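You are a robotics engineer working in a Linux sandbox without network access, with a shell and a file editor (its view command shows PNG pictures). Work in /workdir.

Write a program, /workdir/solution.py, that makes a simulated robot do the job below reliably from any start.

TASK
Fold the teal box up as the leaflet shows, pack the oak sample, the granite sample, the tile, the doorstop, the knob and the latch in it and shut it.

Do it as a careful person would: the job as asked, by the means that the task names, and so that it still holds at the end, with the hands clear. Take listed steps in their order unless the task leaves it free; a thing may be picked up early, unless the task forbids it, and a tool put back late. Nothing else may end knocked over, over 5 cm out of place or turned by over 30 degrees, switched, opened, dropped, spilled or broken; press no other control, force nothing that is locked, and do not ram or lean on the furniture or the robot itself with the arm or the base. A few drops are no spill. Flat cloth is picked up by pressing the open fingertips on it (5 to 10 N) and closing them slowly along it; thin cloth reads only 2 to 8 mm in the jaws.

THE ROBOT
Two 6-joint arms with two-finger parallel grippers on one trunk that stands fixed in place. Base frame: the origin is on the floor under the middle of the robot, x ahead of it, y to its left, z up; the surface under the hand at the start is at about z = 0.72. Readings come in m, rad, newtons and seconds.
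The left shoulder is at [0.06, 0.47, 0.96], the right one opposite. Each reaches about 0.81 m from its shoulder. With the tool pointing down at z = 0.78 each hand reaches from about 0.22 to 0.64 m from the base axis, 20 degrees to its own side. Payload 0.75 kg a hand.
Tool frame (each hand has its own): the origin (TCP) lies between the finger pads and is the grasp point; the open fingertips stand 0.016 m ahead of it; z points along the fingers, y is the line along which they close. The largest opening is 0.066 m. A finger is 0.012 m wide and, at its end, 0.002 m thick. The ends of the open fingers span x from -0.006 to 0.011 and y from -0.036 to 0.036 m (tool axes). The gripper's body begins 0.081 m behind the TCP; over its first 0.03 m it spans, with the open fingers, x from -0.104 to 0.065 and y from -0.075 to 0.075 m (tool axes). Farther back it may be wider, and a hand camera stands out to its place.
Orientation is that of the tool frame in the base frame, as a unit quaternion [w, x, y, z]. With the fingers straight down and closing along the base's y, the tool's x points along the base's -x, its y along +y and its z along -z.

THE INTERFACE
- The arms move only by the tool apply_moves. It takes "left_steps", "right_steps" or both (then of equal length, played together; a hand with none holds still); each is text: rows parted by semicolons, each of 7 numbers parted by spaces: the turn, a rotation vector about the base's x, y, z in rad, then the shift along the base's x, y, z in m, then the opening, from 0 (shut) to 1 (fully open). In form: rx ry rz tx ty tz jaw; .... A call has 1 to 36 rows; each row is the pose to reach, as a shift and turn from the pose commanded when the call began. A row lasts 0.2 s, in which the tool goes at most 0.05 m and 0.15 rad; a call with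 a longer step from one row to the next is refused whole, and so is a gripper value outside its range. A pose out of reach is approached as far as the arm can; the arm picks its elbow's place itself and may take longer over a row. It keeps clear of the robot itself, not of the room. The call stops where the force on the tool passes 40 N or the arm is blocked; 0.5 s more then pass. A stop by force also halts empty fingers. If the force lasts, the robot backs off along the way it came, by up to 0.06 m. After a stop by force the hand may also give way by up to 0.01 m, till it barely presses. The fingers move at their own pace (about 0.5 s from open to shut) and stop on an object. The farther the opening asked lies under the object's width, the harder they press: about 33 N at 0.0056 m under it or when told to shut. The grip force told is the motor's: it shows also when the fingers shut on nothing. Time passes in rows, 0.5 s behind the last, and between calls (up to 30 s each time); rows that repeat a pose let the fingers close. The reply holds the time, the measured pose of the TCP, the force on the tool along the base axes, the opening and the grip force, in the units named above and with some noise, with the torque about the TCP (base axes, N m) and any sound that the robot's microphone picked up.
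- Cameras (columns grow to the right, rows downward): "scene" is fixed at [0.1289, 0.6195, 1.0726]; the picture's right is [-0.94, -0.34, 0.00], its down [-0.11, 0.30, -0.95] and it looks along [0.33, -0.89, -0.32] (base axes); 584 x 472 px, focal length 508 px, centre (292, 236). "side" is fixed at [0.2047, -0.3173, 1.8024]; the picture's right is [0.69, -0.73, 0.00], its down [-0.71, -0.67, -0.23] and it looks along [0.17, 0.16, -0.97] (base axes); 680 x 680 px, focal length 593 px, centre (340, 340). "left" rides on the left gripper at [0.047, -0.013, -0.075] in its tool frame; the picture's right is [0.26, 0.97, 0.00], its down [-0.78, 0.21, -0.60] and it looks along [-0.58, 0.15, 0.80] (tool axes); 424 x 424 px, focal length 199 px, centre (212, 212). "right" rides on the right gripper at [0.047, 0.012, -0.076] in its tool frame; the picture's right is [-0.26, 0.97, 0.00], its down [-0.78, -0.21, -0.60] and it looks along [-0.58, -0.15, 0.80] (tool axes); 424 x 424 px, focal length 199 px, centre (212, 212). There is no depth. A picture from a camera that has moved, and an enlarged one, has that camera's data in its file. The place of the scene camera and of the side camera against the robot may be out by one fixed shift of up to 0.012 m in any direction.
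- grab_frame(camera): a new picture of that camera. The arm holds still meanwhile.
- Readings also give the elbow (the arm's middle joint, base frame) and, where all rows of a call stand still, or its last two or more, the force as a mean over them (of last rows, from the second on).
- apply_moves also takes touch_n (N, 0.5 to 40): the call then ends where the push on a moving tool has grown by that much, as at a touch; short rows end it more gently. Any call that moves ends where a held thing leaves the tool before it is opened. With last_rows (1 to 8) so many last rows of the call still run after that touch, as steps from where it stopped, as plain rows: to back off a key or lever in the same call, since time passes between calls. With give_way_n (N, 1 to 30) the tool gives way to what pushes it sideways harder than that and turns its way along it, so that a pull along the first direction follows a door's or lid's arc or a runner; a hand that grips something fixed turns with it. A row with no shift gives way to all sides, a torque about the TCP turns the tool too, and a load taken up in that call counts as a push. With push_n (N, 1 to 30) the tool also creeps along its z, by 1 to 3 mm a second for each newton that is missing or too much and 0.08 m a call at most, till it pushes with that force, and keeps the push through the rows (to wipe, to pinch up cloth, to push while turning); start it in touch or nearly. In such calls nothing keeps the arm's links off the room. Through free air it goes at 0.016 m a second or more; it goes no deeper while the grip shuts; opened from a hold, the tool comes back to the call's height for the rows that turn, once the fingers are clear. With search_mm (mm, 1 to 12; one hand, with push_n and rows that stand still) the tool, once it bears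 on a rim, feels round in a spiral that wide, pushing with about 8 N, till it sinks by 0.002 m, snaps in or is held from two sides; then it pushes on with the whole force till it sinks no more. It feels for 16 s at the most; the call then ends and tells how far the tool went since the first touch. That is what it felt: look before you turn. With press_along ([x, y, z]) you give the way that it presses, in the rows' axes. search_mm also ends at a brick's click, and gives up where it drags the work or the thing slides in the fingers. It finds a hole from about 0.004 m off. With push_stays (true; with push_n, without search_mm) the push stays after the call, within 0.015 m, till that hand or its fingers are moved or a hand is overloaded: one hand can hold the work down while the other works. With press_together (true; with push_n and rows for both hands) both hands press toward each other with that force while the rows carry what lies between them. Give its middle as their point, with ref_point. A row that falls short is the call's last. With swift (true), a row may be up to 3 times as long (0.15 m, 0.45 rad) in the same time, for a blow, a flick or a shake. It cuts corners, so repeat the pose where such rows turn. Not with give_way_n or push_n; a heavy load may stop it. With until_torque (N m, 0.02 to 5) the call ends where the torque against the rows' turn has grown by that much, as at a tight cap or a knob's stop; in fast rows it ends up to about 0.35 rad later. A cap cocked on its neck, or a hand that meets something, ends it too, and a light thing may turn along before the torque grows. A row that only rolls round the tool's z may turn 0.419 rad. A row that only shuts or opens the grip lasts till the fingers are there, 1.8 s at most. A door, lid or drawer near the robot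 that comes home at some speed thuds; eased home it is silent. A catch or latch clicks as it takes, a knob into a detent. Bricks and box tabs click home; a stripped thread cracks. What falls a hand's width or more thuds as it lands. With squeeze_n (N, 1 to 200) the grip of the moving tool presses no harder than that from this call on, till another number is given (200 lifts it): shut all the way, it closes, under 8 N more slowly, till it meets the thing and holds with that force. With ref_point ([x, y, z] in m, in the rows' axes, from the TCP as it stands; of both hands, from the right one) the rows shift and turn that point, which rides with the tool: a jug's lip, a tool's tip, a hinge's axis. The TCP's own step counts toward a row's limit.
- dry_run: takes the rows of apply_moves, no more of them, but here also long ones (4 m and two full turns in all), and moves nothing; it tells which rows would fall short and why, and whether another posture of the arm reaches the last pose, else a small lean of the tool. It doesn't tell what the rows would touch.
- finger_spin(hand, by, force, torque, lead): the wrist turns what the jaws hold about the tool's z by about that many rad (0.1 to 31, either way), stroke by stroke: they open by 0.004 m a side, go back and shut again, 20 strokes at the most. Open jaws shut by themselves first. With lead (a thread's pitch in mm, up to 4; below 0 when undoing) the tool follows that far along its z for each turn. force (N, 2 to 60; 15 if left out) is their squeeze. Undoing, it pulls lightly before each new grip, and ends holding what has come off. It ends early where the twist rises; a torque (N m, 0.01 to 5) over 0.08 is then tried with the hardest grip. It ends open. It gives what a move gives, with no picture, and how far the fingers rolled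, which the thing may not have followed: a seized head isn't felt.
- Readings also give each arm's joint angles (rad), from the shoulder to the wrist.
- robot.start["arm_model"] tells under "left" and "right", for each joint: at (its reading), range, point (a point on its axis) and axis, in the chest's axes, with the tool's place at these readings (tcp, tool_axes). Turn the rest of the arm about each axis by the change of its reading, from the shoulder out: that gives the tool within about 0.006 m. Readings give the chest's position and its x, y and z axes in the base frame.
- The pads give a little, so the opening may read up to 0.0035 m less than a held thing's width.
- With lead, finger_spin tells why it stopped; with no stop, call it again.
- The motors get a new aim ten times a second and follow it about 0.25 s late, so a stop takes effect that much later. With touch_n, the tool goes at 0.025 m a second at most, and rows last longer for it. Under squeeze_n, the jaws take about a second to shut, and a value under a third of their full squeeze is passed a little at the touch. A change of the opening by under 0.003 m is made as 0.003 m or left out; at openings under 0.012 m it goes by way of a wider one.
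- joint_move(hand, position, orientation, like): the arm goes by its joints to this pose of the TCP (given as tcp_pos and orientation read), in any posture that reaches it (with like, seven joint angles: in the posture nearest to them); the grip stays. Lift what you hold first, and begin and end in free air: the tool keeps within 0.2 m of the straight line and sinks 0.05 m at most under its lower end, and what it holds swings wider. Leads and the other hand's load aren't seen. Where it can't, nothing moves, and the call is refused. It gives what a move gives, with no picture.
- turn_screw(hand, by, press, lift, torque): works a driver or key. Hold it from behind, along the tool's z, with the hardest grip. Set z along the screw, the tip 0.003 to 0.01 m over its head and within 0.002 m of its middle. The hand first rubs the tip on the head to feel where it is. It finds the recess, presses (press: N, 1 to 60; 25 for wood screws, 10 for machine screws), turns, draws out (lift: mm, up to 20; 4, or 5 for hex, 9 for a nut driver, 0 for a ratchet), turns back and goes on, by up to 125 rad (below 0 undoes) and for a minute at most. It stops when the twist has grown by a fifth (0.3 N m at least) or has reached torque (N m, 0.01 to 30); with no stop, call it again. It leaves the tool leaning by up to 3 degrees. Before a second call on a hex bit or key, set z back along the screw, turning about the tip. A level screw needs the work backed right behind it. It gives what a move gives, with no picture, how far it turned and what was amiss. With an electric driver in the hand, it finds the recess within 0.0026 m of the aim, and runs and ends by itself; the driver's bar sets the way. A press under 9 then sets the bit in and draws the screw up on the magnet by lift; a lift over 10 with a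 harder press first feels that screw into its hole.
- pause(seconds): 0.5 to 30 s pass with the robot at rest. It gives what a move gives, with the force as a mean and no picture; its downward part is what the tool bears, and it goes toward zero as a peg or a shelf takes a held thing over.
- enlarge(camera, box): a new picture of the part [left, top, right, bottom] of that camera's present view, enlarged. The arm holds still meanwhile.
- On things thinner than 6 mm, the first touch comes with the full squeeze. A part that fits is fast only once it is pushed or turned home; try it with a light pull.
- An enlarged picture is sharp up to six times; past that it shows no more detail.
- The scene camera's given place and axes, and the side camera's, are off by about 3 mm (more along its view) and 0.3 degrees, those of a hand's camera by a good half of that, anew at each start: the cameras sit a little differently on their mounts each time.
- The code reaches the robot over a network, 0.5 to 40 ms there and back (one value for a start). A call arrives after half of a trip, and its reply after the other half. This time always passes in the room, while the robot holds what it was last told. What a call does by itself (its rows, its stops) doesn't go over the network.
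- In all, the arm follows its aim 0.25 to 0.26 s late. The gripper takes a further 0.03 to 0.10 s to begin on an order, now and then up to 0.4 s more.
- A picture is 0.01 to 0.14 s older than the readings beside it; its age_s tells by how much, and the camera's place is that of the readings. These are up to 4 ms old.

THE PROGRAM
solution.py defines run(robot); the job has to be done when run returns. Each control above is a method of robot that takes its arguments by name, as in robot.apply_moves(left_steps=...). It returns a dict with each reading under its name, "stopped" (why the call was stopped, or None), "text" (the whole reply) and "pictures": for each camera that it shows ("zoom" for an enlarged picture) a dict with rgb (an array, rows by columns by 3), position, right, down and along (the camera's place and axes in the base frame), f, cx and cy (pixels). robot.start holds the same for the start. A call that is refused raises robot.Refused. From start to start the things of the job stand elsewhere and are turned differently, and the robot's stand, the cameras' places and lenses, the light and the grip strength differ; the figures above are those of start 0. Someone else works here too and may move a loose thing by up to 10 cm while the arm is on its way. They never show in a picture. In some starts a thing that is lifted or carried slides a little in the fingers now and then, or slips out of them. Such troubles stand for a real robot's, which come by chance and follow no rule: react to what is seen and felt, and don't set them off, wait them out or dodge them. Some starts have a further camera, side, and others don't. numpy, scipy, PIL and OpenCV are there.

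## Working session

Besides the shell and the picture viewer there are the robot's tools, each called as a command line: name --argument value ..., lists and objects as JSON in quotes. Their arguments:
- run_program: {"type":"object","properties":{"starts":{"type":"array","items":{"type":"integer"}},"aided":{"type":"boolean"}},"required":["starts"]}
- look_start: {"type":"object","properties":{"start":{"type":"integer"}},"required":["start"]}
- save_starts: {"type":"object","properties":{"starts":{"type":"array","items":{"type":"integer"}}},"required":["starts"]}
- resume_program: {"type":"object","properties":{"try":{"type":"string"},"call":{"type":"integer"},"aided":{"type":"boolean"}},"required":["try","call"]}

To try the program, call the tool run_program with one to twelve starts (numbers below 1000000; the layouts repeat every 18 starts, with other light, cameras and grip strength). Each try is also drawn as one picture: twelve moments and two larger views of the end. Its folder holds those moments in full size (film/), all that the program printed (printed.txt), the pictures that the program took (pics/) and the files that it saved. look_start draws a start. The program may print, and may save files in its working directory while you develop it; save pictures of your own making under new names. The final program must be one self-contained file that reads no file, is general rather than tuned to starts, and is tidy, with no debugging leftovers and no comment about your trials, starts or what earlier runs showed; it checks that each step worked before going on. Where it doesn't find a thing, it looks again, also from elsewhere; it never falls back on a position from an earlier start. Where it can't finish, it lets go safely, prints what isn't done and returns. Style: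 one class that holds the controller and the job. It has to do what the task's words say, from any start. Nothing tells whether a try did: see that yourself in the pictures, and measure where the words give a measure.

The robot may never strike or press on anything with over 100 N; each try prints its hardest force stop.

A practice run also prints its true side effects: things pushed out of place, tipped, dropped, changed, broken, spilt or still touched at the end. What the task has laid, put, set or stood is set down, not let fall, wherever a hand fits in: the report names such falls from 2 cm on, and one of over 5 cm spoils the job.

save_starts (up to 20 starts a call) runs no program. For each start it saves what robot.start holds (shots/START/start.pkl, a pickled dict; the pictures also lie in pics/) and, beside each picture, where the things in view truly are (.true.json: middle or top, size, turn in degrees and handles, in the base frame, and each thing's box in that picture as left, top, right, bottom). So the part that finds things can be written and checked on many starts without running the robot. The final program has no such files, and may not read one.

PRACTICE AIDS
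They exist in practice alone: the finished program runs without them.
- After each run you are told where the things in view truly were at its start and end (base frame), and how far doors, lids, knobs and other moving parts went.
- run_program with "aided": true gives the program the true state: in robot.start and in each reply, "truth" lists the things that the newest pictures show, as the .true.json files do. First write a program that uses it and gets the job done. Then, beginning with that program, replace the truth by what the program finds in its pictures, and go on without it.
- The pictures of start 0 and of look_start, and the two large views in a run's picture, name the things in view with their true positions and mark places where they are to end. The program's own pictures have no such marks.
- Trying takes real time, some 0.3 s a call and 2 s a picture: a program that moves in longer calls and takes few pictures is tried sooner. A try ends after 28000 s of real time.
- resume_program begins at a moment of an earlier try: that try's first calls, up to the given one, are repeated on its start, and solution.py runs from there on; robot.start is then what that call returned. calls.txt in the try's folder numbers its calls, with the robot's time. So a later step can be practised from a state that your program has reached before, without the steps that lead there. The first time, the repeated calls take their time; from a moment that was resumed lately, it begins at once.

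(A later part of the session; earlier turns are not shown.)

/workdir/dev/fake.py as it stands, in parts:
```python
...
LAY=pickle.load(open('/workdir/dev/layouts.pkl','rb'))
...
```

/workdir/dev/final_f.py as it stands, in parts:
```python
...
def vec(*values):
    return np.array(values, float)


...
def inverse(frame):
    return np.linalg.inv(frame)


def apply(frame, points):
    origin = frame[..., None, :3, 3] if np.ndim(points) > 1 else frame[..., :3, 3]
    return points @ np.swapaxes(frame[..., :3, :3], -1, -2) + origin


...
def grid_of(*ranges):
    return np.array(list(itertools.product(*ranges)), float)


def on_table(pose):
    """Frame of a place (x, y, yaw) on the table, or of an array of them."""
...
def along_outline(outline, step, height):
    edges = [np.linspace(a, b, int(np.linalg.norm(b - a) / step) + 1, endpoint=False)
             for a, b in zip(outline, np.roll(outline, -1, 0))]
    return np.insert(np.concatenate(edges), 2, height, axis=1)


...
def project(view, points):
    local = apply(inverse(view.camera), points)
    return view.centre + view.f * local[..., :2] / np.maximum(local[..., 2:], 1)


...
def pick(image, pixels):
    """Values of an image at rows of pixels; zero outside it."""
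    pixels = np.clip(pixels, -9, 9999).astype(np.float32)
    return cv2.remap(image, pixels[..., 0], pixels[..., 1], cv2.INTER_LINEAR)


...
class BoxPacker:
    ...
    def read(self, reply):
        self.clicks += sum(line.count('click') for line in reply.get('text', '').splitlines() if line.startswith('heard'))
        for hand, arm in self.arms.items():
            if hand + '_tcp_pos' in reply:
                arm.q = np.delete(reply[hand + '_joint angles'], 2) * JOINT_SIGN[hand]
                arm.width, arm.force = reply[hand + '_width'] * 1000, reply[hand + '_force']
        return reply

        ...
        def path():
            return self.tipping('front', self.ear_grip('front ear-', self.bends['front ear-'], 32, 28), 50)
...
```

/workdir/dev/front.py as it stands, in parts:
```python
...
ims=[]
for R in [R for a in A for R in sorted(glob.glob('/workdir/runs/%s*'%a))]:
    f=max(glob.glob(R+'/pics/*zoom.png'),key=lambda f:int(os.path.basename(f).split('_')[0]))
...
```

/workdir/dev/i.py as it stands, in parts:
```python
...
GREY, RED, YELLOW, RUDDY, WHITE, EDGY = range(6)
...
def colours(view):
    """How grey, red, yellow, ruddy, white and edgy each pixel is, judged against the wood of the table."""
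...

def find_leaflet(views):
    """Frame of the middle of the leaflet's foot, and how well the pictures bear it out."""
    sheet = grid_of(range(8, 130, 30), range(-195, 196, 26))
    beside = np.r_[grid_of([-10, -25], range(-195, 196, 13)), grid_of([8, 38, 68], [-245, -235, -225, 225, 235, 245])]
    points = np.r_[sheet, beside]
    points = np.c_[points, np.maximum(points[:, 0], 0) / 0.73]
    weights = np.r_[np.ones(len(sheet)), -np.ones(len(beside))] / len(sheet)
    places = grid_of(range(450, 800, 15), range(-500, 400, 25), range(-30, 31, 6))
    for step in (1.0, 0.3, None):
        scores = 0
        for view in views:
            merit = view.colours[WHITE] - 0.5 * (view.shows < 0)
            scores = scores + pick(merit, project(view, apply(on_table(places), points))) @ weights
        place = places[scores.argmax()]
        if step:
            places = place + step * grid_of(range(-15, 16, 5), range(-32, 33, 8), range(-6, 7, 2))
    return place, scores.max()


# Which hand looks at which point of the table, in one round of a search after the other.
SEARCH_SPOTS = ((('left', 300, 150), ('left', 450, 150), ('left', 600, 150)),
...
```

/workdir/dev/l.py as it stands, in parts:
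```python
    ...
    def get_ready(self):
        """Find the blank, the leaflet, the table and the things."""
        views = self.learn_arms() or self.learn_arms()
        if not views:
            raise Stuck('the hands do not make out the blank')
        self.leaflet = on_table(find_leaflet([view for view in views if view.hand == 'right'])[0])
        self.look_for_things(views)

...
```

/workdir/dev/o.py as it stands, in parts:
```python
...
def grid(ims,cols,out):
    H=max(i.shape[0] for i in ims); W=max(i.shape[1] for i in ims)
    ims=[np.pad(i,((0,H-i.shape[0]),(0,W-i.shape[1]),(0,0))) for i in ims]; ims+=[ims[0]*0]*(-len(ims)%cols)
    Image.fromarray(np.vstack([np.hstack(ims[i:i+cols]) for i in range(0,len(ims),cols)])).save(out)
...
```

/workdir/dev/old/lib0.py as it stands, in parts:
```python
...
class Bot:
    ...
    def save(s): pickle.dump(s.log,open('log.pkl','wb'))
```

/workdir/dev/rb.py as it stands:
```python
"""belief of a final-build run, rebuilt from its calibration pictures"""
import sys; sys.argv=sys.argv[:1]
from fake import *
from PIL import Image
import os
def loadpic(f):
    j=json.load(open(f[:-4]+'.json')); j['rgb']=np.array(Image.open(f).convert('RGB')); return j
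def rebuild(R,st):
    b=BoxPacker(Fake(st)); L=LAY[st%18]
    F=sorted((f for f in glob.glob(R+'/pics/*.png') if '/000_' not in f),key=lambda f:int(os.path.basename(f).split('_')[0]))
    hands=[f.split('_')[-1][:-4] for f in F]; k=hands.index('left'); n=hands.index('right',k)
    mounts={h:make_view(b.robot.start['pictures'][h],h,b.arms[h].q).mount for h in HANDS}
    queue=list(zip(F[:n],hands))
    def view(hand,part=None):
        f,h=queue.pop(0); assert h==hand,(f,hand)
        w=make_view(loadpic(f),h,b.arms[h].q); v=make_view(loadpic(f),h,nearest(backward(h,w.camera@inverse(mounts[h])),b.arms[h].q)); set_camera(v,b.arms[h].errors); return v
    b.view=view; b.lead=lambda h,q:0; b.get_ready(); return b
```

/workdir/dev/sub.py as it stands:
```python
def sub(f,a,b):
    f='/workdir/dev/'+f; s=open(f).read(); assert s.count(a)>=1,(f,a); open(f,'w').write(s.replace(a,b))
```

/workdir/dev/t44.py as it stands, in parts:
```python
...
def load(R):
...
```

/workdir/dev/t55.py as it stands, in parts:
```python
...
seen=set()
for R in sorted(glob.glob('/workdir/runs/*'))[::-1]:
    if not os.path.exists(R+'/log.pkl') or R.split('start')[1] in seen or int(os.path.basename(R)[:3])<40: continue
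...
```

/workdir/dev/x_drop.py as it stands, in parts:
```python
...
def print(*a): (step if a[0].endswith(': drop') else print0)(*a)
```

```bash
cd /workdir/dev && cat > t58.py <<'EOF'
import sys; A=sys.argv[1:]
from rb import *
import fake
got={}
old=fake.find_leaflet
def fl(v): got['v']=v; got['r']=old(v); return got['r']
fake.find_leaflet=fl
b=rebuild(glob.glob('/workdir/runs/'+A[0])[0],int(A[0].split('start')[1])); print(got['r'],LAY[int(A[0].split('start')[1])%18]['leaflet'])
ims=[]
for v in got['v']:
    im=v.image.astype('u1').copy()
    for p,c in((got['r'][0],(255,0,0)),(LAY[int(A[0].split('start')[1])%18]['leaflet'],(0,255,0))):
        pts=along_outline(np.array([(0,-210),(130,-210),(130,210),(0,210)],float),8,0); pts[:,2]=pts[:,0]/.73
        for u in project(v,apply(on_table(p),pts)):
            if np.abs(u).max()<1000: cv2.circle(im,u.astype(int),1,c,-1)
    ims.append(cv2.resize(im,(320,320),interpolation=cv2.INTER_AREA))
ims+=[ims[0]*0]*(-len(ims)%4)
Image.fromarray(np.vstack([np.hstack(ims[i:i+4]) for i in range(0,len(ims),4)])).save('/tmp/a.png')
EOF
python3 t58.py 114_start195
```

```text
(array([ 545., -319.,  -18.]), np.float64(2.1986858086289436)) [ 610. -400.    7.]
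```

View /tmp/a.png

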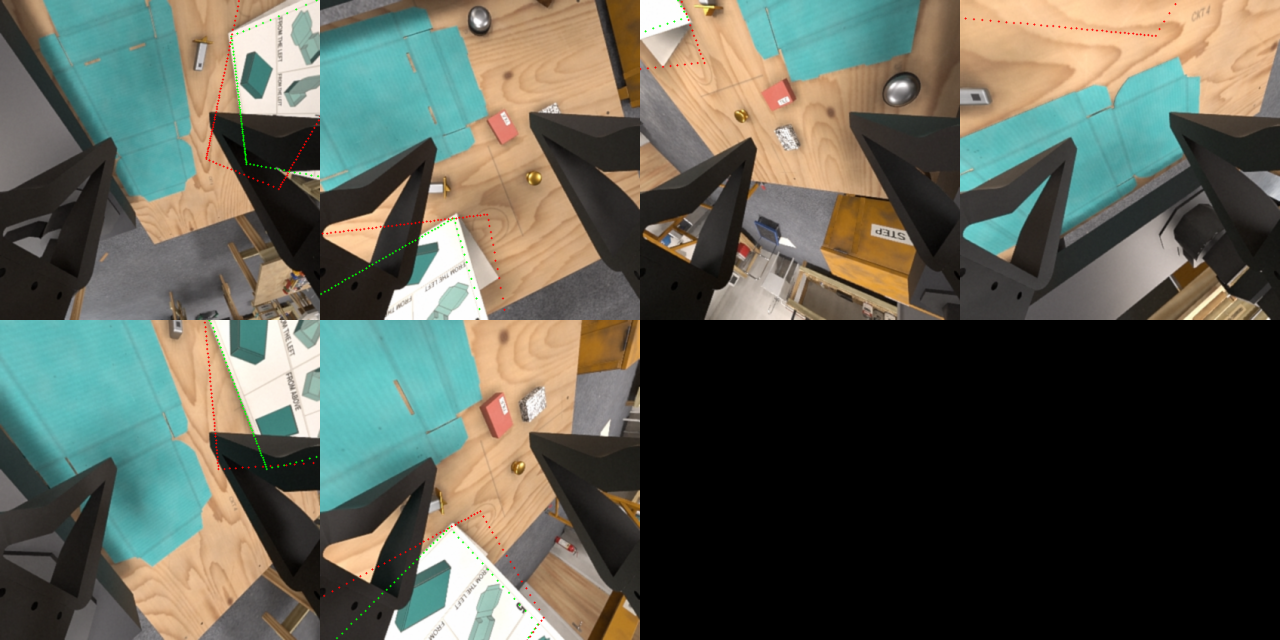

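```bash
cd /workdir/dev && mkdir -p /tmp/lf && cat > t59.py <<'EOF'
import sys; A=sys.argv[1:]
from rb import *
import fake
class Done(Exception): pass
for R in sorted(R for R in glob.glob('/workdir/runs/*') if os.path.basename(R)[:3] in('099','102','103','111','113','114'))[int(A[0])::2]:
    def fl(V):
        pickle.dump([SimpleNamespace(camera=v.camera,f=v.f,centre=v.centre,shows=v.shows.astype('i1'),colours={WHITE:v.colours[WHITE]},fingers=v.fingers) for v in V],open('/tmp/lf/'+os.path.basename(R),'wb')); raise Done
    fake.find_leaflet=fl
    try: rebuild(R,int(R.split('start')[1]))
    except Done: pass
    except Exception as e: print(R[-12:],repr(e)[:80])
EOF
export OMP_NUM_THREADS=1 OPENBLAS_NUM_THREADS=1; (timeout 560 python3 t59.py 0 & timeout 560 python3 t59.py 1; wait); ls /tmp/lf | wc -l
```

```text
099_start143 ValueError("'left' is not in list")
099_start145 ValueError("'left' is not in list")
099_start147 ValueError("'left' is not in list")
099_start149 ValueError("'left' is not in list")
111_start173 ValueError("'right' is not in list")
099_start144 ValueError("'left' is not in list")
099_start146 ValueError("'left' is not in list")
099_start148 ValueError("'left' is not in list")
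099_start150 ValueError("'left' is not in list")
47
```

```bash
cd /workdir/dev && cat > t60.py <<'EOF'
import sys; A=sys.argv[1:]
exec(open('o.py').read())
LAY=pickle.load(open('layouts.pkl','rb'))
def new(views,mode):
    sheet = grid_of(range(8, 130, 30), range(-195, 196, 26))
    beside = np.r_[grid_of([-10, -25], range(-195, 196, 13)), grid_of([8, 38, 68], [-245, -235, -225, 225, 235, 245])]
    points = np.r_[sheet, beside]
    points = np.c_[points, np.maximum(points[:, 0], 0) / 0.73]
    places = grid_of(range(450, 800, 15), range(-500, 400, 25), range(-30, 31, 6))
    for step in (1.0, 0.3, None):
        scores = 0
        for view in views:
            pixels=project(view, apply(on_table(places), points))
            scores = scores + pick(view.colours[WHITE] - np.float32(mode[0]) * (view.shows < 0),pixels[:,:len(sheet)]).sum(1)-mode[1]*pick(view.colours[WHITE],pixels[:,len(sheet):]).sum(1)
        place = places[scores.argmax()]
        if step:
            places = place + step * grid_of(range(-15, 16, 5), range(-32, 33, 8), range(-6, 7, 2))
    return place, scores.max()/len(sheet)
def err(p,t):
    c=apply(inverse(on_table(t))@on_table(p),np.array([(0,-210,0),(0,210,0.)])); return vec(c[0,0],c[1,0],c[:,1].mean())
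E=[]
for f in sorted(glob.glob('/tmp/lf/*'))[int(A[0])::2]:
    V=pickle.load(open(f,'rb')); st=int(f.split('start')[1]); t=LAY[st%18]['leaflet']
    r=[find_leaflet(V),new(V,(2,1)),new(V,(3,2))]; e=[err(x[0],t) for x in r]; E.append(e)
    if np.abs(np.array(e)*(1,1,.6)).max()>14: print(st,st%18,*[x.round().astype(int) for x in e],'%.1f'%r[1][1])
print('rms',np.sqrt((np.array(E)**2).mean(0)).round(1).tolist())
EOF
export OMP_NUM_THREADS=1 OPENBLAS_NUM_THREADS=1; (timeout 560 python3 t60.py 0 & timeout 560 python3 t60.py 1; wait)
```

```text
152 8 [11 11 19] [ 5 14 20] [ 5 14 20] 1.2
156 12 [26 12 24] [26 12 24] [26 12 24] 1.8
160 16 [-11   1  29] [ 1 -7 24] [ 1 -7 24] 1.5
162 0 [  1 -28  16] [  1 -24   3] [ -1 -22   4] 1.1
164 2 [-7 -1 38] [ -4 -11  13] [  4 -10  10] 1.1
168 6 [ -3 -27 -16] [-12 -18  -1] [-11 -25  -2] 1.8
170 8 [20  7 16] [20  7 16] [20  7 16] 1.3
177 15 [ -1 -16  46] [  5 -16  20] [  5 -16  20] 1.0
179 17 [-24  -2  17] [-22  -9  10] [-23 -10  10] 1.8
183 3 [-26 -11   0] [-30  -7   2] [-30  -7   2] 1.9
187 7 [-30 -11  61] [  5 -32   7] [ -5 -20   7] 0.8
189 9 [  7 -27  64] [ -1 -16   8] [  0 -25  16] 1.0
191 11 [-14  -9  19] [ -5 -18  16] [-13  -9  16] 1.0
193 13 [ -5 -15 -16] [ -7  -4 -11] [ -7  -4 -11] 1.8
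195 15 [-143   32   88] [ -9 -19  24] [ -9 -19  24] 1.1
197 17 [-25  -7  18] [-25  -7  18] [-25  -7  17] 1.8
rms [[33.0, 14.2, 32.0], [12.8, 13.1, 14.3], [13.1, 12.6, 14.5]]
151 7 [ -7 -31 135] [-10 -21   9] [  1 -23   9] 0.7
153 9 [-26  -7  54] [-13 -27   2] [-13 -27   2] 1.1
155 11 [-16 -16  16] [-13 -18  15] [-16 -12  15] 1.1
159 15 [-127   25   81] [  6 -18  18] [  3 -18  18] 1.1
161 17 [-9 -4  7] [-22 -15  12] [-22 -15  12] 1.7
165 3 [-27 -16  -3] [-29  -4  -3] [-29  -4  -3] 1.9
169 7 [-31  -6  62] [-22 -18   6] [ -8 -30   6] 0.8
171 9 [  6 -27  40] [  9 -27  14] [  9 -27  14] 1.0
174 12 [21 25 25] [23 14 30] [23 14 30] 1.7
178 16 [-6 -2 27] [  0 -18  14] [  0 -18  14] 1.5
180 0 [  1 -14  17] [  3 -16  17] [  2 -12  17] 1.1
182 2 [-7  4 33] [-7 -6  8] [-9 -7 11] 1.1
186 6 [  0 -29 -19] [ -6 -26  -1] [ -8 -28  -1] 1.7
188 8 [ 9  9 43] [17  8 16] [17  8 16] 1.2
192 12 [23 14 25] [22 16 27] [22 16 27] 1.8
196 16 [ -7 -11  17] [  1 -16  16] [ -2 -16  16] 1.6
198 0 [  6 -18  14] [  1 -15  18] [ 12 -21  -4] 1.2
rms [[29.1, 15.1, 41.0], [12.8, 15.2, 14.1], [12.3, 16.1, 13.8]]
```

```bash
cd /workdir/dev && python3 - <<'EOF'
from sub import sub
old=open('i.py').read(); a=old.index('def find_leaflet'); b=old.index('# Which hand looks at which point')
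new='''def find_leaflet(views):
    """Place of the middle of the leaflet's foot: white and no wood is seen on the sheet, and no white beside it."""
    sheet = grid_of(range(8, 130, 30), range(-195, 196, 26))
    beside = np.r_[grid_of([-10, -25], range(-195, 196, 13)), grid_of([8, 38, 68], [-245, -235, -225, 225, 235, 245])]
    sheet, beside = (np.c_[points, np.maximum(points[:, 0], 0) / 0.73] for points in (sheet, beside))
    places = grid_of(range(450, 800, 15), range(-500, 400, 25), range(-30, 31, 6))
    for step in (1.0, 0.3, 0.0):
        scores = 0
        for view in views:
            white = view.colours[WHITE]
            for points, merits in ((sheet, np.where(view.shows < 0, white - 2, white)), (beside, -white)):
                scores = scores + pick(merits, project(view, apply(on_table(places), points))).sum(1)
        place = places[scores.argmax()]
        places = place + step * grid_of(range(-15, 16, 5), range(-32, 33, 8), range(-6, 7, 2))
    return place


'''
open('i.py','w').write(old[:a]+new+old[b:])
sub('l.py',"view.hand == 'right'])[0])","view.hand == 'right']))")
EOF
grep -n "find_leaflet" dv.py; python3 - <<'EOF'
exec(open('/workdir/dev/o.py').read())
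for f in ('114_start195','102_start159','113_start187'): print(find_leaflet(pickle.load(open('/tmp/lf/'+f,'rb'))))
EOF
python3 - <<'EOF'
L=[l.split() for l in open('/workdir/runs/114_start192/calls.txt')]
J=[i for i,l in enumerate(L) if l[3]=='joint_move']; print(J)
i=J[2]; print(' '.join('%s:%s%.1f'%(l[0],l[3][0],float(l[1])-float(L[k-1][1])) for k,l in enumerate(L) if i-40<k<i+22))
EOF
ls ../runs/114_start192/pics/*.png | xargs -n1 basename | sed 's/.png//;s/_left/l/;s/_right/r/;s/_zoom/z/' | sort -n | tr '\n' ' '; ls ../runs/114_start192/film
```

```text
[ 593.5 -377.4    8. ]
[ 602.  -383.     9.8]
[ 628.5 -347.6   -0.2]
[0, 2, 371, 373, 444, 446]
333:a0.9 334:a0.7 335:a3.0 336:a0.7 337:a0.9 338:a1.0 339:a1.1 340:a1.3 341:a2.9 342:g0.1 343:e0.0 344:a3.2 345:a1.5 346:a0.9 347:a0.7 348:a0.7 349:a1.2 350:a3.9 351:a1.3 352:g0.0 353:a2.0 354:a1.2 355:a2.7 356:a1.9 357:a1.1 358:a1.2 359:a1.6 360:a1.1 361:a1.6 362:a2.2 363:a1.0 364:a1.8 365:a1.3 366:a1.8 367:a1.3 368:a1.0 369:a1.1 370:a1.1 371:a1.3 372:j0.8 373:a3.9 374:j0.8 375:a1.9 376:g0.0 377:e0.1 378:a10.1 379:a5.7 380:a0.9 381:g0.0 382:a1.1 383:a0.7 384:a0.7 385:a1.1 386:a1.7 387:a2.8 388:a0.7 389:a2.7 390:a0.8 391:a1.1 392:a0.7 393:a0.7
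000_scene 000_side 000l 000r 006r 008r 011r 013r 016r 020r 023r 027l 029l 032l 035l 039l 041l 044l 048l 054l 056l 058l 062r 084r 085z 089r 106r 107z 110r 123r 124z 128r 147r 148z 151r 165r 166z 169r 182r 183z 187r 199r 200z 211r 226r 240r 241z 244r 257r 258z 269r 284r 300r 301z 304r 317r 318z 321r 331r 332z 336r 353r 354z 357r 359r 369r 370z 373r 386r 387z 397l 422r 423z 427l 449r 461r 462z 469l 497r 498z 501r 513r 514z 518l 529r 530z 535r 544r 556l 568r 569z 572r 574r 578r 591r 592z 596l 605l 613l 625l 635l 646l 657r 670r 671z 676r 680r 693r 705l 719l 729r 730z 733r 745r 746z 749r 762r 763z 766r 777r 778z 781r 793r 794z 797r 811r 812z 815r 817r 821z 824z 837r 838z 00_0s.png
01_41s.png
02_103s.png
03_151s.png
04_233s.png
05_329s.png
06_533s.png
07_744s.png
08_923s.png
09_1084s.png
10_1361s.png
11_1514s.png
```

```bash
cd /workdir/dev && sed -n 136,290p j.py
```

```text
            self.jaws('right', 16)
            self.move('right', self.ear_grip(ear, 90, depth=-30))
            self.bends.update({ear: 89.0, side: 82.0})
        self.move('left', hold[0], push=0)

    @staticmethod
    def tipping(wall, grip, top):
        """A path that comes to a grip on the tray and tips the tray over a wall's hinge."""
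        hinge = PANELS[wall].hinge
        return [grip @ shift(z=-55)] + [hinge @ turn('y', angle) @ inverse(hinge) @ grip for angle in sweep(0, top)]

    def tip_tray(self, path, newtons, seconds, opening):
        """The table bends the flat wall that the tray is tipped over, which then stands off it."""
        self.move('right', path[2:], push=newtons)
        self.wait(seconds)
        self.move('right', path[:0:-1], push=0)
        self.jaws('right', opening)
        self.move('right', path[0])

    def start_front(self):
        def path():
            return self.tipping('front', self.ear_grip('front ear-', self.bends['front ear-'], 32, 28), 50)
        self.make_room([('right', path())], ('front',))
        frames = self.take_hold(path, 22)
        self.grip('right', 1.5, 9)
        self.tip_tray(frames, 10, 10, 16)

    def raise_front(self):
        """Take the whole front flap deep between the fingers and bring the front wall upright."""
        hinge = PANELS['front'].hinge
        path = [facing(hinge, angle, 34) for angle in sweep(45, 90)]
        self.make_room([('right', [facing(hinge, 45, 120, off=24)] + path)])
        straight = np.clip(1 - (self.bends['rim'] + self.bends['inner'] - 5) / (45 - self.bends['front']), 0, 1)
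        self.take_flap('front', 45, 49 + 45 * straight, 33 + 10 * straight, path)  # a bent flap lets the fingers in deeper
        self.jaws('right', 10)
        self.move('right', path[0], step=6)
        self.grip('right', 1.2, 6)
        self.move('right', path)
        self.wait(15)
        self.move('right', [facing(hinge, angle, 34) for angle in sweep(90, 50)])
        self.jaws('right', 30)
        self.move('right', facing(hinge, 50, 125))

    @staticmethod
    def rim_grip(front, rim, out=1.3):
        """The fingertips lie on the narrow rim, and the fingers keep the inner wall in line with it."""
        return facing(crease('rim', {'front': front}), rim, out)

    def curl_path(self):
        """The grip begins too deep, since the card slides out till the crease is at the fingertips, but never in."""
        front, rim = self.bends['front'], self.bends['rim']
        return [self.rim_grip(front, rim, 85), self.rim_grip(front - 1, rim, -3)] \
            + [self.rim_grip(front - 6, angle) for angle in sweep(rim, 146 - front)]

    def curl_rim(self):
        """Bend the crease at the front wall's top, while the wall is kept low."""
        self.make_room([('right', self.curl_path())])
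        path = self.take_hold(self.curl_path, 26)
        front = self.bends['front']
        self.check_box('right')
        self.grip('right', 1.5, 9)
        self.move('right', path[2:], push=5)
        self.wait(10)
        self.move('right', [self.rim_grip(front - 3, angle) for angle in sweep(141 - front, 50)], push=0)
        self.jaws('right', 24)
        self.move('right', self.rim_grip(front - 3, 50, 85))

    @staticmethod
    def astride(y, z, lean, width):
        """The fingers stand astride the front wall, the outer one's tip at y and z."""
        return facing(shift(0, y, z) @ turn('z', 90), 90 - lean, 0, off=-width / 2)

    def roll_in(self):
        """The right hand holds the floor down; the left one stands the front wall up and rolls its top over the ears."""
        tips = shift(0, -42, CARD) @ turn('x', 28) @ DOWN
        hold = [shift(z=60) @ tips, tips]
        path = [self.astride(*key[:4]) for key in ROLLING]
        self.make_room([('left', path), ('right', hold)])
        self.hold_down('right', hold)
        self.approach('left', path, 50)
        self.glance('left')
        for frame, (*_, width, push) in zip(path[1:], ROLLING[1:]):
            self.arms['left'].jaw = width
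            if not self.rub('left', frame, push) or frame is path[-3]:
                self.press('right', tips, 20 if width > 30 else 11)  # toward the end the wall levers the floor up
        self.seat_tabs('left')
        self.move('right', hold[0], push=0)

    def seat_tabs(self, hand):
        """Squeeze the front wall's layers together, so that the tabs get over their slots, and stroke them down."""
        for _ in range(3):
            width = self.jaws(hand, 0)
            if width < 9.6:
                break
            self.jaws(hand, width + 5)  # rocking the fingers lifts the tabs, which scrape on the floor
            self.rub(hand, self.astride(103.5, 15, -6, width + 4), 0)
            self.jaws(hand, 0)
            self.rub(hand, self.astride(103, 17, 5, (width + 9) / 2), 0)
        for height in (12, 7):
            self.jaws(hand, 0)
            self.jaws(hand, 0, squeeze=6)
            self.rub(hand, self.astride(103, height, 0, 9), 8)
            if self.clicks >= 2:
                break
        self.rub(hand, self.astride(103, 12, 0, 9), 0)
        self.jaws(hand, 24, squeeze=6)
        self.move(hand, self.astride(110, 90, 0, 24))

    def rub(self, hand, frame, push):
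        """Move with the card between the fingers; the robot stops short of the end if the card gives way."""
        try:
            self.move(hand, frame, step=10, twist=4, push=push)
        except Slip as trouble:
            if 'left the tool' not in str(trouble):
                raise
            arm = self.arms[hand]
            arm.way = vec(0, -1, -1, 0, 0, 0)  # such a stop leaves the arm hanging below its command
            arm.command = self.command(hand, arm.q)
            return False
        return True

    @staticmethod
    def front_grip(height=26.0):
        return facing(shift(0, 98.1, CARD / 2) @ turn('z', 90), 90, height)

    def lock_front(self):
        """Press the front wall's top down square and its tabs home; if they haven't clicked by then, seat them anew."""
        press = [self.front_grip(height) @ turn('z', 90) for height in (75, 51)]
        pinch = [self.front_grip(80), self.front_grip(18)]
        hand = max(HANDS, key=lambda hand: self.room_for(self.place[None], [(hand, press), (hand, pinch)])[0])
        self.make_room([(hand, press), (hand, pinch)])
        self.park(HANDS[hand == 'left'])
        self.approach(hand, press, OPEN)
        self.glance(hand)
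        self.move(hand, shift(z=8) @ press[1], settle=True)
        self.press(hand, press[1], 22 if self.locked else 25)
        self.squared = self.locked
        self.move(hand, press[0], push=0)
        if not self.locked:
            self.take_hold(lambda: pinch, 46, hand=hand)
            self.seat_tabs(hand)

    def start_back(self):
        path = self.tipping('back', self.front_grip(), 75)
        self.make_room([('right', path)], ('back',))
        self.take_hold(lambda: path, 30)
        self.grip('right', 5, 11)
        self.squared = False
        self.tip_tray(path, 5, 5, 30)
```

```bash
cd /workdir/dev && cat > t61.py <<'EOF'
import sys; A=sys.argv[1:]
exec(open('o.py').read())
ims=[]
for R in [R for a in A for R in sorted(glob.glob('/workdir/runs/%s'%a))]:
    F=sorted((f for f in glob.glob(R+'/pics/*.png') if '/000_' not in f),key=lambda f:int(os.path.basename(f).split('_')[0]))
    N=[int(os.path.basename(f).split('_')[0]) for f in F]; T=''.join(os.path.basename(f).split('_')[1][0] for f in F)
    for i in range(55,len(F)-12):
        if T[i:i+4]=='rzrr' and N[i+3]-N[i+2]<4:
            print(R[-3:],[(N[k],T[k]) for k in range(i-2,i+8)])
            for k in (i-2,i-1,i,i+4,i+5):
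                im=np.array(Image.open(F[k]).convert('RGB').resize((260,260))); cv2.putText(im,R[-3:]+' %d'%N[k],(4,16),0,.5,(255,0,0),2); ims.append(im)
grid(ims,5,'/tmp/a.png')
EOF
python3 t61.py '114_start19[2348]'
```

```text
192 [(332, 'z'), (336, 'r'), (353, 'r'), (354, 'z'), (357, 'r'), (359, 'r'), (369, 'r'), (370, 'z'), (373, 'r'), (386, 'r')]
192 [(544, 'r'), (556, 'l'), (568, 'r'), (569, 'z'), (572, 'r'), (574, 'r'), (578, 'r'), (591, 'r'), (592, 'z'), (596, 'l')]
193 [(645, 'l'), (656, 'l'), (670, 'r'), (671, 'z'), (674, 'r'), (676, 'r'), (679, 'l'), (681, 'l'), (683, 'l'), (686, 'l')]
194 [(479, 'l'), (492, 'r'), (501, 'r'), (502, 'z'), (505, 'r'), (507, 'r'), (510, 'l'), (512, 'l'), (514, 'l'), (518, 'r')]
198 [(491, 'l'), (503, 'r'), (515, 'r'), (516, 'z'), (519, 'r'), (521, 'r'), (524, 'r'), (539, 'r'), (550, 'l'), (560, 'l')]
```

View /tmp/a.png

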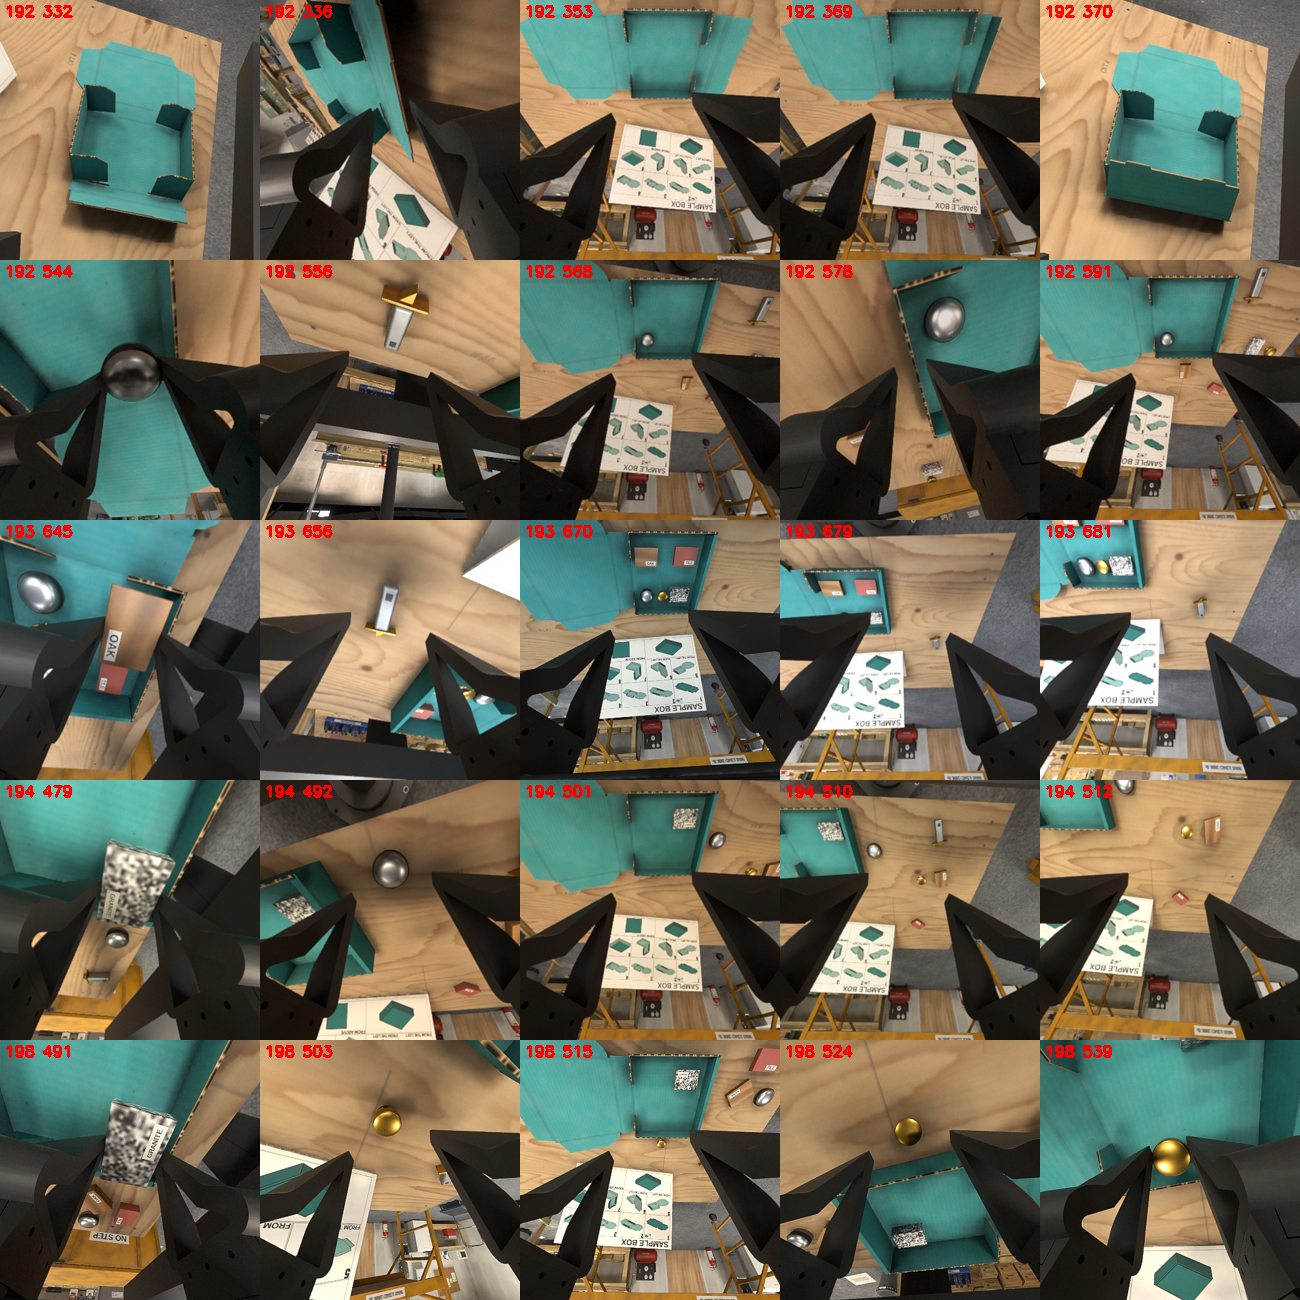

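```bash
cd /workdir/dev && ./mk final && cp ../solution.py final_g.py && mkdir -p keep_g && cp g.py v.py w.py i.py c.py l.py j.py p.py s.py r.py keep_g/ && awk 'length>130' ../solution.py | wc -l
```

```text
0
```

run_program --starts '[205,206,207,208,209,210,211,212,213,214,215,216]'

```text
start 205: the program ran to its end; ended at 1441 s after 757 calls; force stops 0; side effects: none; picture: runs/115_start205/film.png
truly, at the start (base frame, m): teal box middle [0.371, -0.232, 0.721], turned -157.0 degrees; oak sample middle [0.396, 0.089, 0.729], turned 101.0 degrees; teal box inside top [0.372, -0.233, 0.723], turned -157.0 degrees; granite sample middle [0.506, 0.188, 0.729], turned -92.0 degrees; tile middle [0.527, 0.022, 0.729], turned -156.0 degrees; doorstop middle [0.277, 0.03, 0.731], turned -13.0 degrees; knob middle [0.6, -0.05, 0.731], turned -174.0 degrees; latch middle [0.285, 0.139, 0.73], turned -127.0 degrees; teal box front wall middle [0.322, -0.116, 0.721], turned to -0.0 degrees (shut 90.0, open 0.0); teal box wall top middle [0.311, -0.09, 0.721], turned to -0.0 degrees (shut 90.0, open 0.0); teal box inner wall middle [0.3, -0.065, 0.721], turned to 0.0 degrees (shut 90.0, open 0.0); teal box right front ear middle [0.21, -0.162, 0.721], turned to -0.0 degrees (shut 90.0, open 0.0); teal box right side middle [0.26, -0.279, 0.721], turned to 0.0 degrees (shut 90.0, open 0.0); teal box left front ear middle [0.432, -0.067, 0.721], turned to -0.0 degrees (shut 90.0, open 0.0); teal box left side middle [0.483, -0.184, 0.721], turned to 0.0 degrees (shut 90.0, open 0.0); teal box back wall middle [0.421, -0.348, 0.721], turned to -0.0 degrees (shut 90.0, open 0.0)
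truly, at the end (base frame, m): teal box middle [0.339, -0.091, 0.721], turned -162.0 degrees; oak sample middle [0.373, -0.032, 0.732], turned 107.0 degrees; teal box inside top [0.339, -0.093, 0.723], turned -162.0 degrees; granite sample middle [0.275, -0.062, 0.732], turned 108.0 degrees; tile middle [0.31, -0.16, 0.732], turned -72.0 degrees; doorstop middle [0.41, -0.133, 0.734], turned 27.0 degrees; knob middle [0.392, -0.083, 0.734], turned 104.0 degrees; latch middle [0.342, -0.093, 0.733], turned -72.0 degrees; teal box right back ear middle [0.303, -0.206, 0.746], turned to 89.6 degrees (shut 90.0, open 0.0); teal box back wall middle [0.37, -0.188, 0.746], turned to 90.0 degrees (shut 90.0, open 0.0); teal box left back ear middle [0.435, -0.164, 0.746], turned to 89.6 degrees (shut 90.0, open 0.0); teal box right lid wing middle [0.252, -0.122, 0.748], turned to 90.1 degrees (shut 90.0, open 0.0); teal box right side middle [0.247, -0.121, 0.746], turned to 89.4 degrees (shut 90.0, open 0.0); teal box lid middle [0.34, -0.096, 0.768], turned to 91.6 degrees (shut 90.0, open 0.0)
truly, parts that move: teal box front wall turns from 90 (shut) to 0 (open) degrees: -0 at the start, -2.1 to 91.2 on the way, 89.4 at the end; teal box wall top turns from 90 (shut) to 0 (open) degrees: -0 at the start, -0.2 to 98.6 on the way, 89.5 at the end; teal box inner wall turns from 90 (shut) to 0 (open) degrees: 0 at the start, 0 to 108.5 on the way, 89.6 at the end; teal box right front ear turns from 90 (shut) to 0 (open) degrees: -0 at the start, -6.1 to 157.2 on the way, 89.6 at the end; teal box right side turns from 90 (shut) to 0 (open) degrees: 0 at the start, 0 to 138.4 on the way, 89.4 at the end; teal box left front ear turns from 90 (shut) to 0 (open) degrees: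 -0 at the start, -6.8 to 159 on the way, 89.6 at the end; teal box left side turns from 90 (shut) to 0 (open) degrees: 0 at the start, -0.2 to 138.8 on the way, 89.2 at the end; teal box back wall turns from 90 (shut) to 0 (open) degrees: -0 at the start, -0.8 to 90 on the way, 90 at the end
tip ear did not work: the ear slid out from between the fingers
turn ears did not work: stopped in row 19 (right hand): the held thing left the tool; the commanded pose is now the measured one
The box is folded, packed and shut.

start 206: the program ran to its end; ended at 1438 s after 727 calls; force stops 0; side effects: none; picture: runs/115_start206/film.png
truly, at the start (base frame, m): teal box middle [0.367, -0.184, 0.721], turned 153.0 degrees; oak sample middle [0.264, 0.212, 0.729], turned -99.0 degrees; teal box inside top [0.366, -0.186, 0.723], turned 153.0 degrees; granite sample middle [0.286, 0.103, 0.729], turned 27.0 degrees; tile middle [0.423, 0.148, 0.729], turned 83.0 degrees; doorstop middle [0.483, 0.235, 0.731], turned -178.0 degrees; knob middle [0.409, 0.263, 0.731], turned 176.0 degrees; latch middle [0.546, 0.055, 0.73], turned -29.0 degrees; teal box front wall middle [0.424, -0.072, 0.721], turned to -0.0 degrees (shut 90.0, open 0.0); teal box wall top middle [0.436, -0.047, 0.721], turned to -0.0 degrees (shut 90.0, open 0.0); teal box inner wall middle [0.449, -0.022, 0.721], turned to 0.0 degrees (shut 90.0, open 0.0); teal box right front ear middle [0.316, -0.016, 0.721], turned to -0.0 degrees (shut 90.0, open 0.0); teal box left front ear middle [0.532, -0.125, 0.721], turned to -0.0 degrees (shut 90.0, open 0.0); teal box right side middle [0.259, -0.13, 0.721], turned to 0.0 degrees (shut 90.0, open 0.0); teal box left side middle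 [0.475, -0.239, 0.721], turned to 0.0 degrees (shut 90.0, open 0.0); teal box back wall middle [0.31, -0.297, 0.721], turned to -0.0 degrees (shut 90.0, open 0.0)
truly, at the end (base frame, m): teal box middle [0.333, -0.09, 0.721], turned -157.0 degrees; oak sample middle [0.309, -0.163, 0.732], turned 114.0 degrees; teal box inside top [0.334, -0.091, 0.723], turned -157.0 degrees; granite sample middle [0.361, -0.028, 0.732], turned -67.0 degrees; tile middle [0.268, -0.069, 0.732], turned 114.0 degrees; doorstop middle [0.408, -0.126, 0.734], turned -34.0 degrees; knob middle [0.389, -0.081, 0.734], turned -41.0 degrees; latch middle [0.335, -0.101, 0.733], turned -68.0 degrees; teal box right back ear middle [0.308, -0.207, 0.746], turned to 89.8 degrees (shut 90.0, open 0.0); teal box back wall middle [0.373, -0.183, 0.746], turned to 90.3 degrees (shut 90.0, open 0.0); teal box right lid wing middle [0.249, -0.128, 0.748], turned to 89.6 degrees (shut 90.0, open 0.0); teal box right side middle [0.244, -0.128, 0.746], turned to 89.4 degrees (shut 90.0, open 0.0); teal box left back ear middle [0.436, -0.153, 0.746], turned to 89.8 degrees (shut 90.0, open 0.0); teal box lid middle [0.335, -0.094, 0.767], turned to 91.7 degrees (shut 90.0, open 0.0)
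truly, parts that move: teal box front wall turns from 90 (shut) to 0 (open) degrees: -0 at the start, -4.6 to 90.5 on the way, 89.4 at the end; teal box wall top turns from 90 (shut) to 0 (open) degrees: -0 at the start, -0.2 to 105.6 on the way, 89.5 at the end; teal box inner wall turns from 90 (shut) to 0 (open) degrees: 0 at the start, 0 to 109 on the way, 89.7 at the end; teal box right front ear turns from 90 (shut) to 0 (open) degrees: -0 at the start, -6.7 to 157.5 on the way, 89.6 at the end; teal box left front ear turns from 90 (shut) to 0 (open) degrees: -0 at the start, -6.8 to 158.2 on the way, 89.6 at the end; teal box right side turns from 90 (shut) to 0 (open) degrees: 0 at the start, -1 to 138.7 on the way, 89.4 at the end; teal box left side turns from 90 (shut) to 0 (open) degrees: 0 at the start, -0.1 to 139.1 on the way, 89.2 at the end; teal box back wall turns from 90 (shut) to 0 (open) degrees: -0 at the start, -0.7 to 90.3 on the way, 90.3 at the end
The box is folded, packed and shut.

start 207: the program ran to its end; ended at 217 s after 95 calls; force stops 0; side effects: sb box on the floor; picture: runs/115_start207/film.png
truly, at the start (base frame, m): teal box middle [0.384, -0.353, 0.721], turned -151.0 degrees; oak sample middle [0.293, 0.035, 0.729], turned 102.0 degrees; teal box inside top [0.385, -0.355, 0.723], turned -151.0 degrees; granite sample middle [0.595, -0.075, 0.729], turned 37.0 degrees; tile middle [0.54, 0.15, 0.729], turned -178.0 degrees; doorstop middle [0.435, -0.013, 0.731], turned 130.0 degrees; knob middle [0.291, 0.142, 0.731], turned 3.0 degrees; latch middle [0.59, 0.037, 0.73], turned 172.0 degrees; teal box front wall middle [0.323, -0.243, 0.721], turned to -0.0 degrees (shut 90.0, open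 0.0); teal box wall top middle [0.309, -0.219, 0.721], turned to -0.0 degrees (shut 90.0, open 0.0); teal box inner wall middle [0.296, -0.195, 0.721], turned to 0.0 degrees (shut 90.0, open 0.0); teal box left front ear middle [0.428, -0.183, 0.721], turned to -0.0 degrees (shut 90.0, open 0.0); teal box left side middle [0.49, -0.294, 0.721], turned to 0.0 degrees (shut 90.0, open 0.0); teal box right front ear middle [0.216, -0.301, 0.721], turned to -0.0 degrees (shut 90.0, open 0.0); teal box right side middle [0.278, -0.412, 0.721], turned to 0.0 degrees (shut 90.0, open 0.0); teal box back wall middle [0.446, -0.464, 0.721], turned to -0.0 degrees (shut 90.0, open 0.0)
truly, at the end (base frame, m): teal box middle [0.0, -0.889, 0.004], turned -32.0 degrees; oak sample middle [0.293, 0.035, 0.729], turned 102.0 degrees; teal box inside top [0.001, -0.887, 0.006], turned -32.0 degrees; granite sample middle [0.595, -0.075, 0.729], turned 37.0 degrees; tile middle [0.54, 0.15, 0.729], turned -178.0 degrees; doorstop middle [0.435, -0.013, 0.731], turned 130.0 degrees; knob middle [0.291, 0.142, 0.731], turned 3.0 degrees; latch middle [0.59, 0.037, 0.73], turned 172.0 degrees
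truly, parts that move: teal box front wall turns from 90 (shut) to 0 (open) degrees: -0 at the start, -4.4 to -0 on the way, -4.4 at the end; teal box wall top turns from 90 (shut) to 0 (open) degrees: -0 at the start, -0 to 1 on the way, 1 at the end; teal box inner wall turns from 90 (shut) to 0 (open) degrees: 0 at the start, 0 to 0.5 on the way, 0.5 at the end; teal box left front ear turns from 90 (shut) to 0 (open) degrees: -0 at the start, -0 to 50.6 on the way, 13 at the end; teal box left side turns from 90 (shut) to 0 (open) degrees: 0 at the start, -0.1 to 56.2 on the way, 23.1 at the end; teal box right front ear turns from 90 (shut) to 0 (open) degrees: -0 at the start, -0 to -0 on the way, 0 at the end; teal box right side turns from 90 (shut) to 0 (open) degrees: 0 at the start, 0 to 1.2 on the way, 1.2 at the end; teal box back wall turns from 90 (shut) to 0 (open) degrees: -0 at the start, -0.1 to -0 on the way, -0 at the end
Not done (the box is not to be made out): the box is neither folded up nor shut; not packed: oak sample, granite sample, tile, doorstop, knob, latch.

start 208: the program ran to its end; ended at 1572 s after 794 calls; force stops 0; side effects: none; picture: runs/115_start208/film.png
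truly, at the start (base frame, m): teal box middle [0.432, -0.243, 0.721], turned 157.0 degrees; oak sample middle [0.431, 0.028, 0.729], turned -38.0 degrees; teal box inside top [0.431, -0.244, 0.723], turned 157.0 degrees; granite sample middle [0.464, 0.131, 0.729], turned 172.0 degrees; tile middle [0.595, 0.255, 0.729], turned 10.0 degrees; doorstop middle [0.317, 0.102, 0.731], turned -146.0 degrees; knob middle [0.385, 0.285, 0.731], turned -137.0 degrees; latch middle [0.639, 0.092, 0.73], turned 44.0 degrees; teal box right front ear middle [0.371, -0.078, 0.721], turned to -0.0 degrees (shut 90.0, open 0.0); teal box right side middle [0.32, -0.195, 0.721], turned to 0.0 degrees (shut 90.0, open 0.0); teal box front wall middle [0.481, -0.127, 0.721], turned to -0.0 degrees (shut 90.0, open 0.0); teal box wall top middle [0.492, -0.101, 0.721], turned to -0.0 degrees (shut 90.0, open 0.0); teal box inner wall middle [0.503, -0.076, 0.721], turned to 0.0 degrees (shut 90.0, open 0.0); teal box right back ear middle [0.271, -0.31, 0.721], turned to 0.0 degrees (shut 90.0, open 0.0); teal box left front ear middle [0.593, -0.173, 0.721], turned to -0.0 degrees (shut 90.0, open 0.0); teal box back wall middle [0.382, -0.359, 0.721], turned to -0.0 degrees (shut 90.0, open 0.0)
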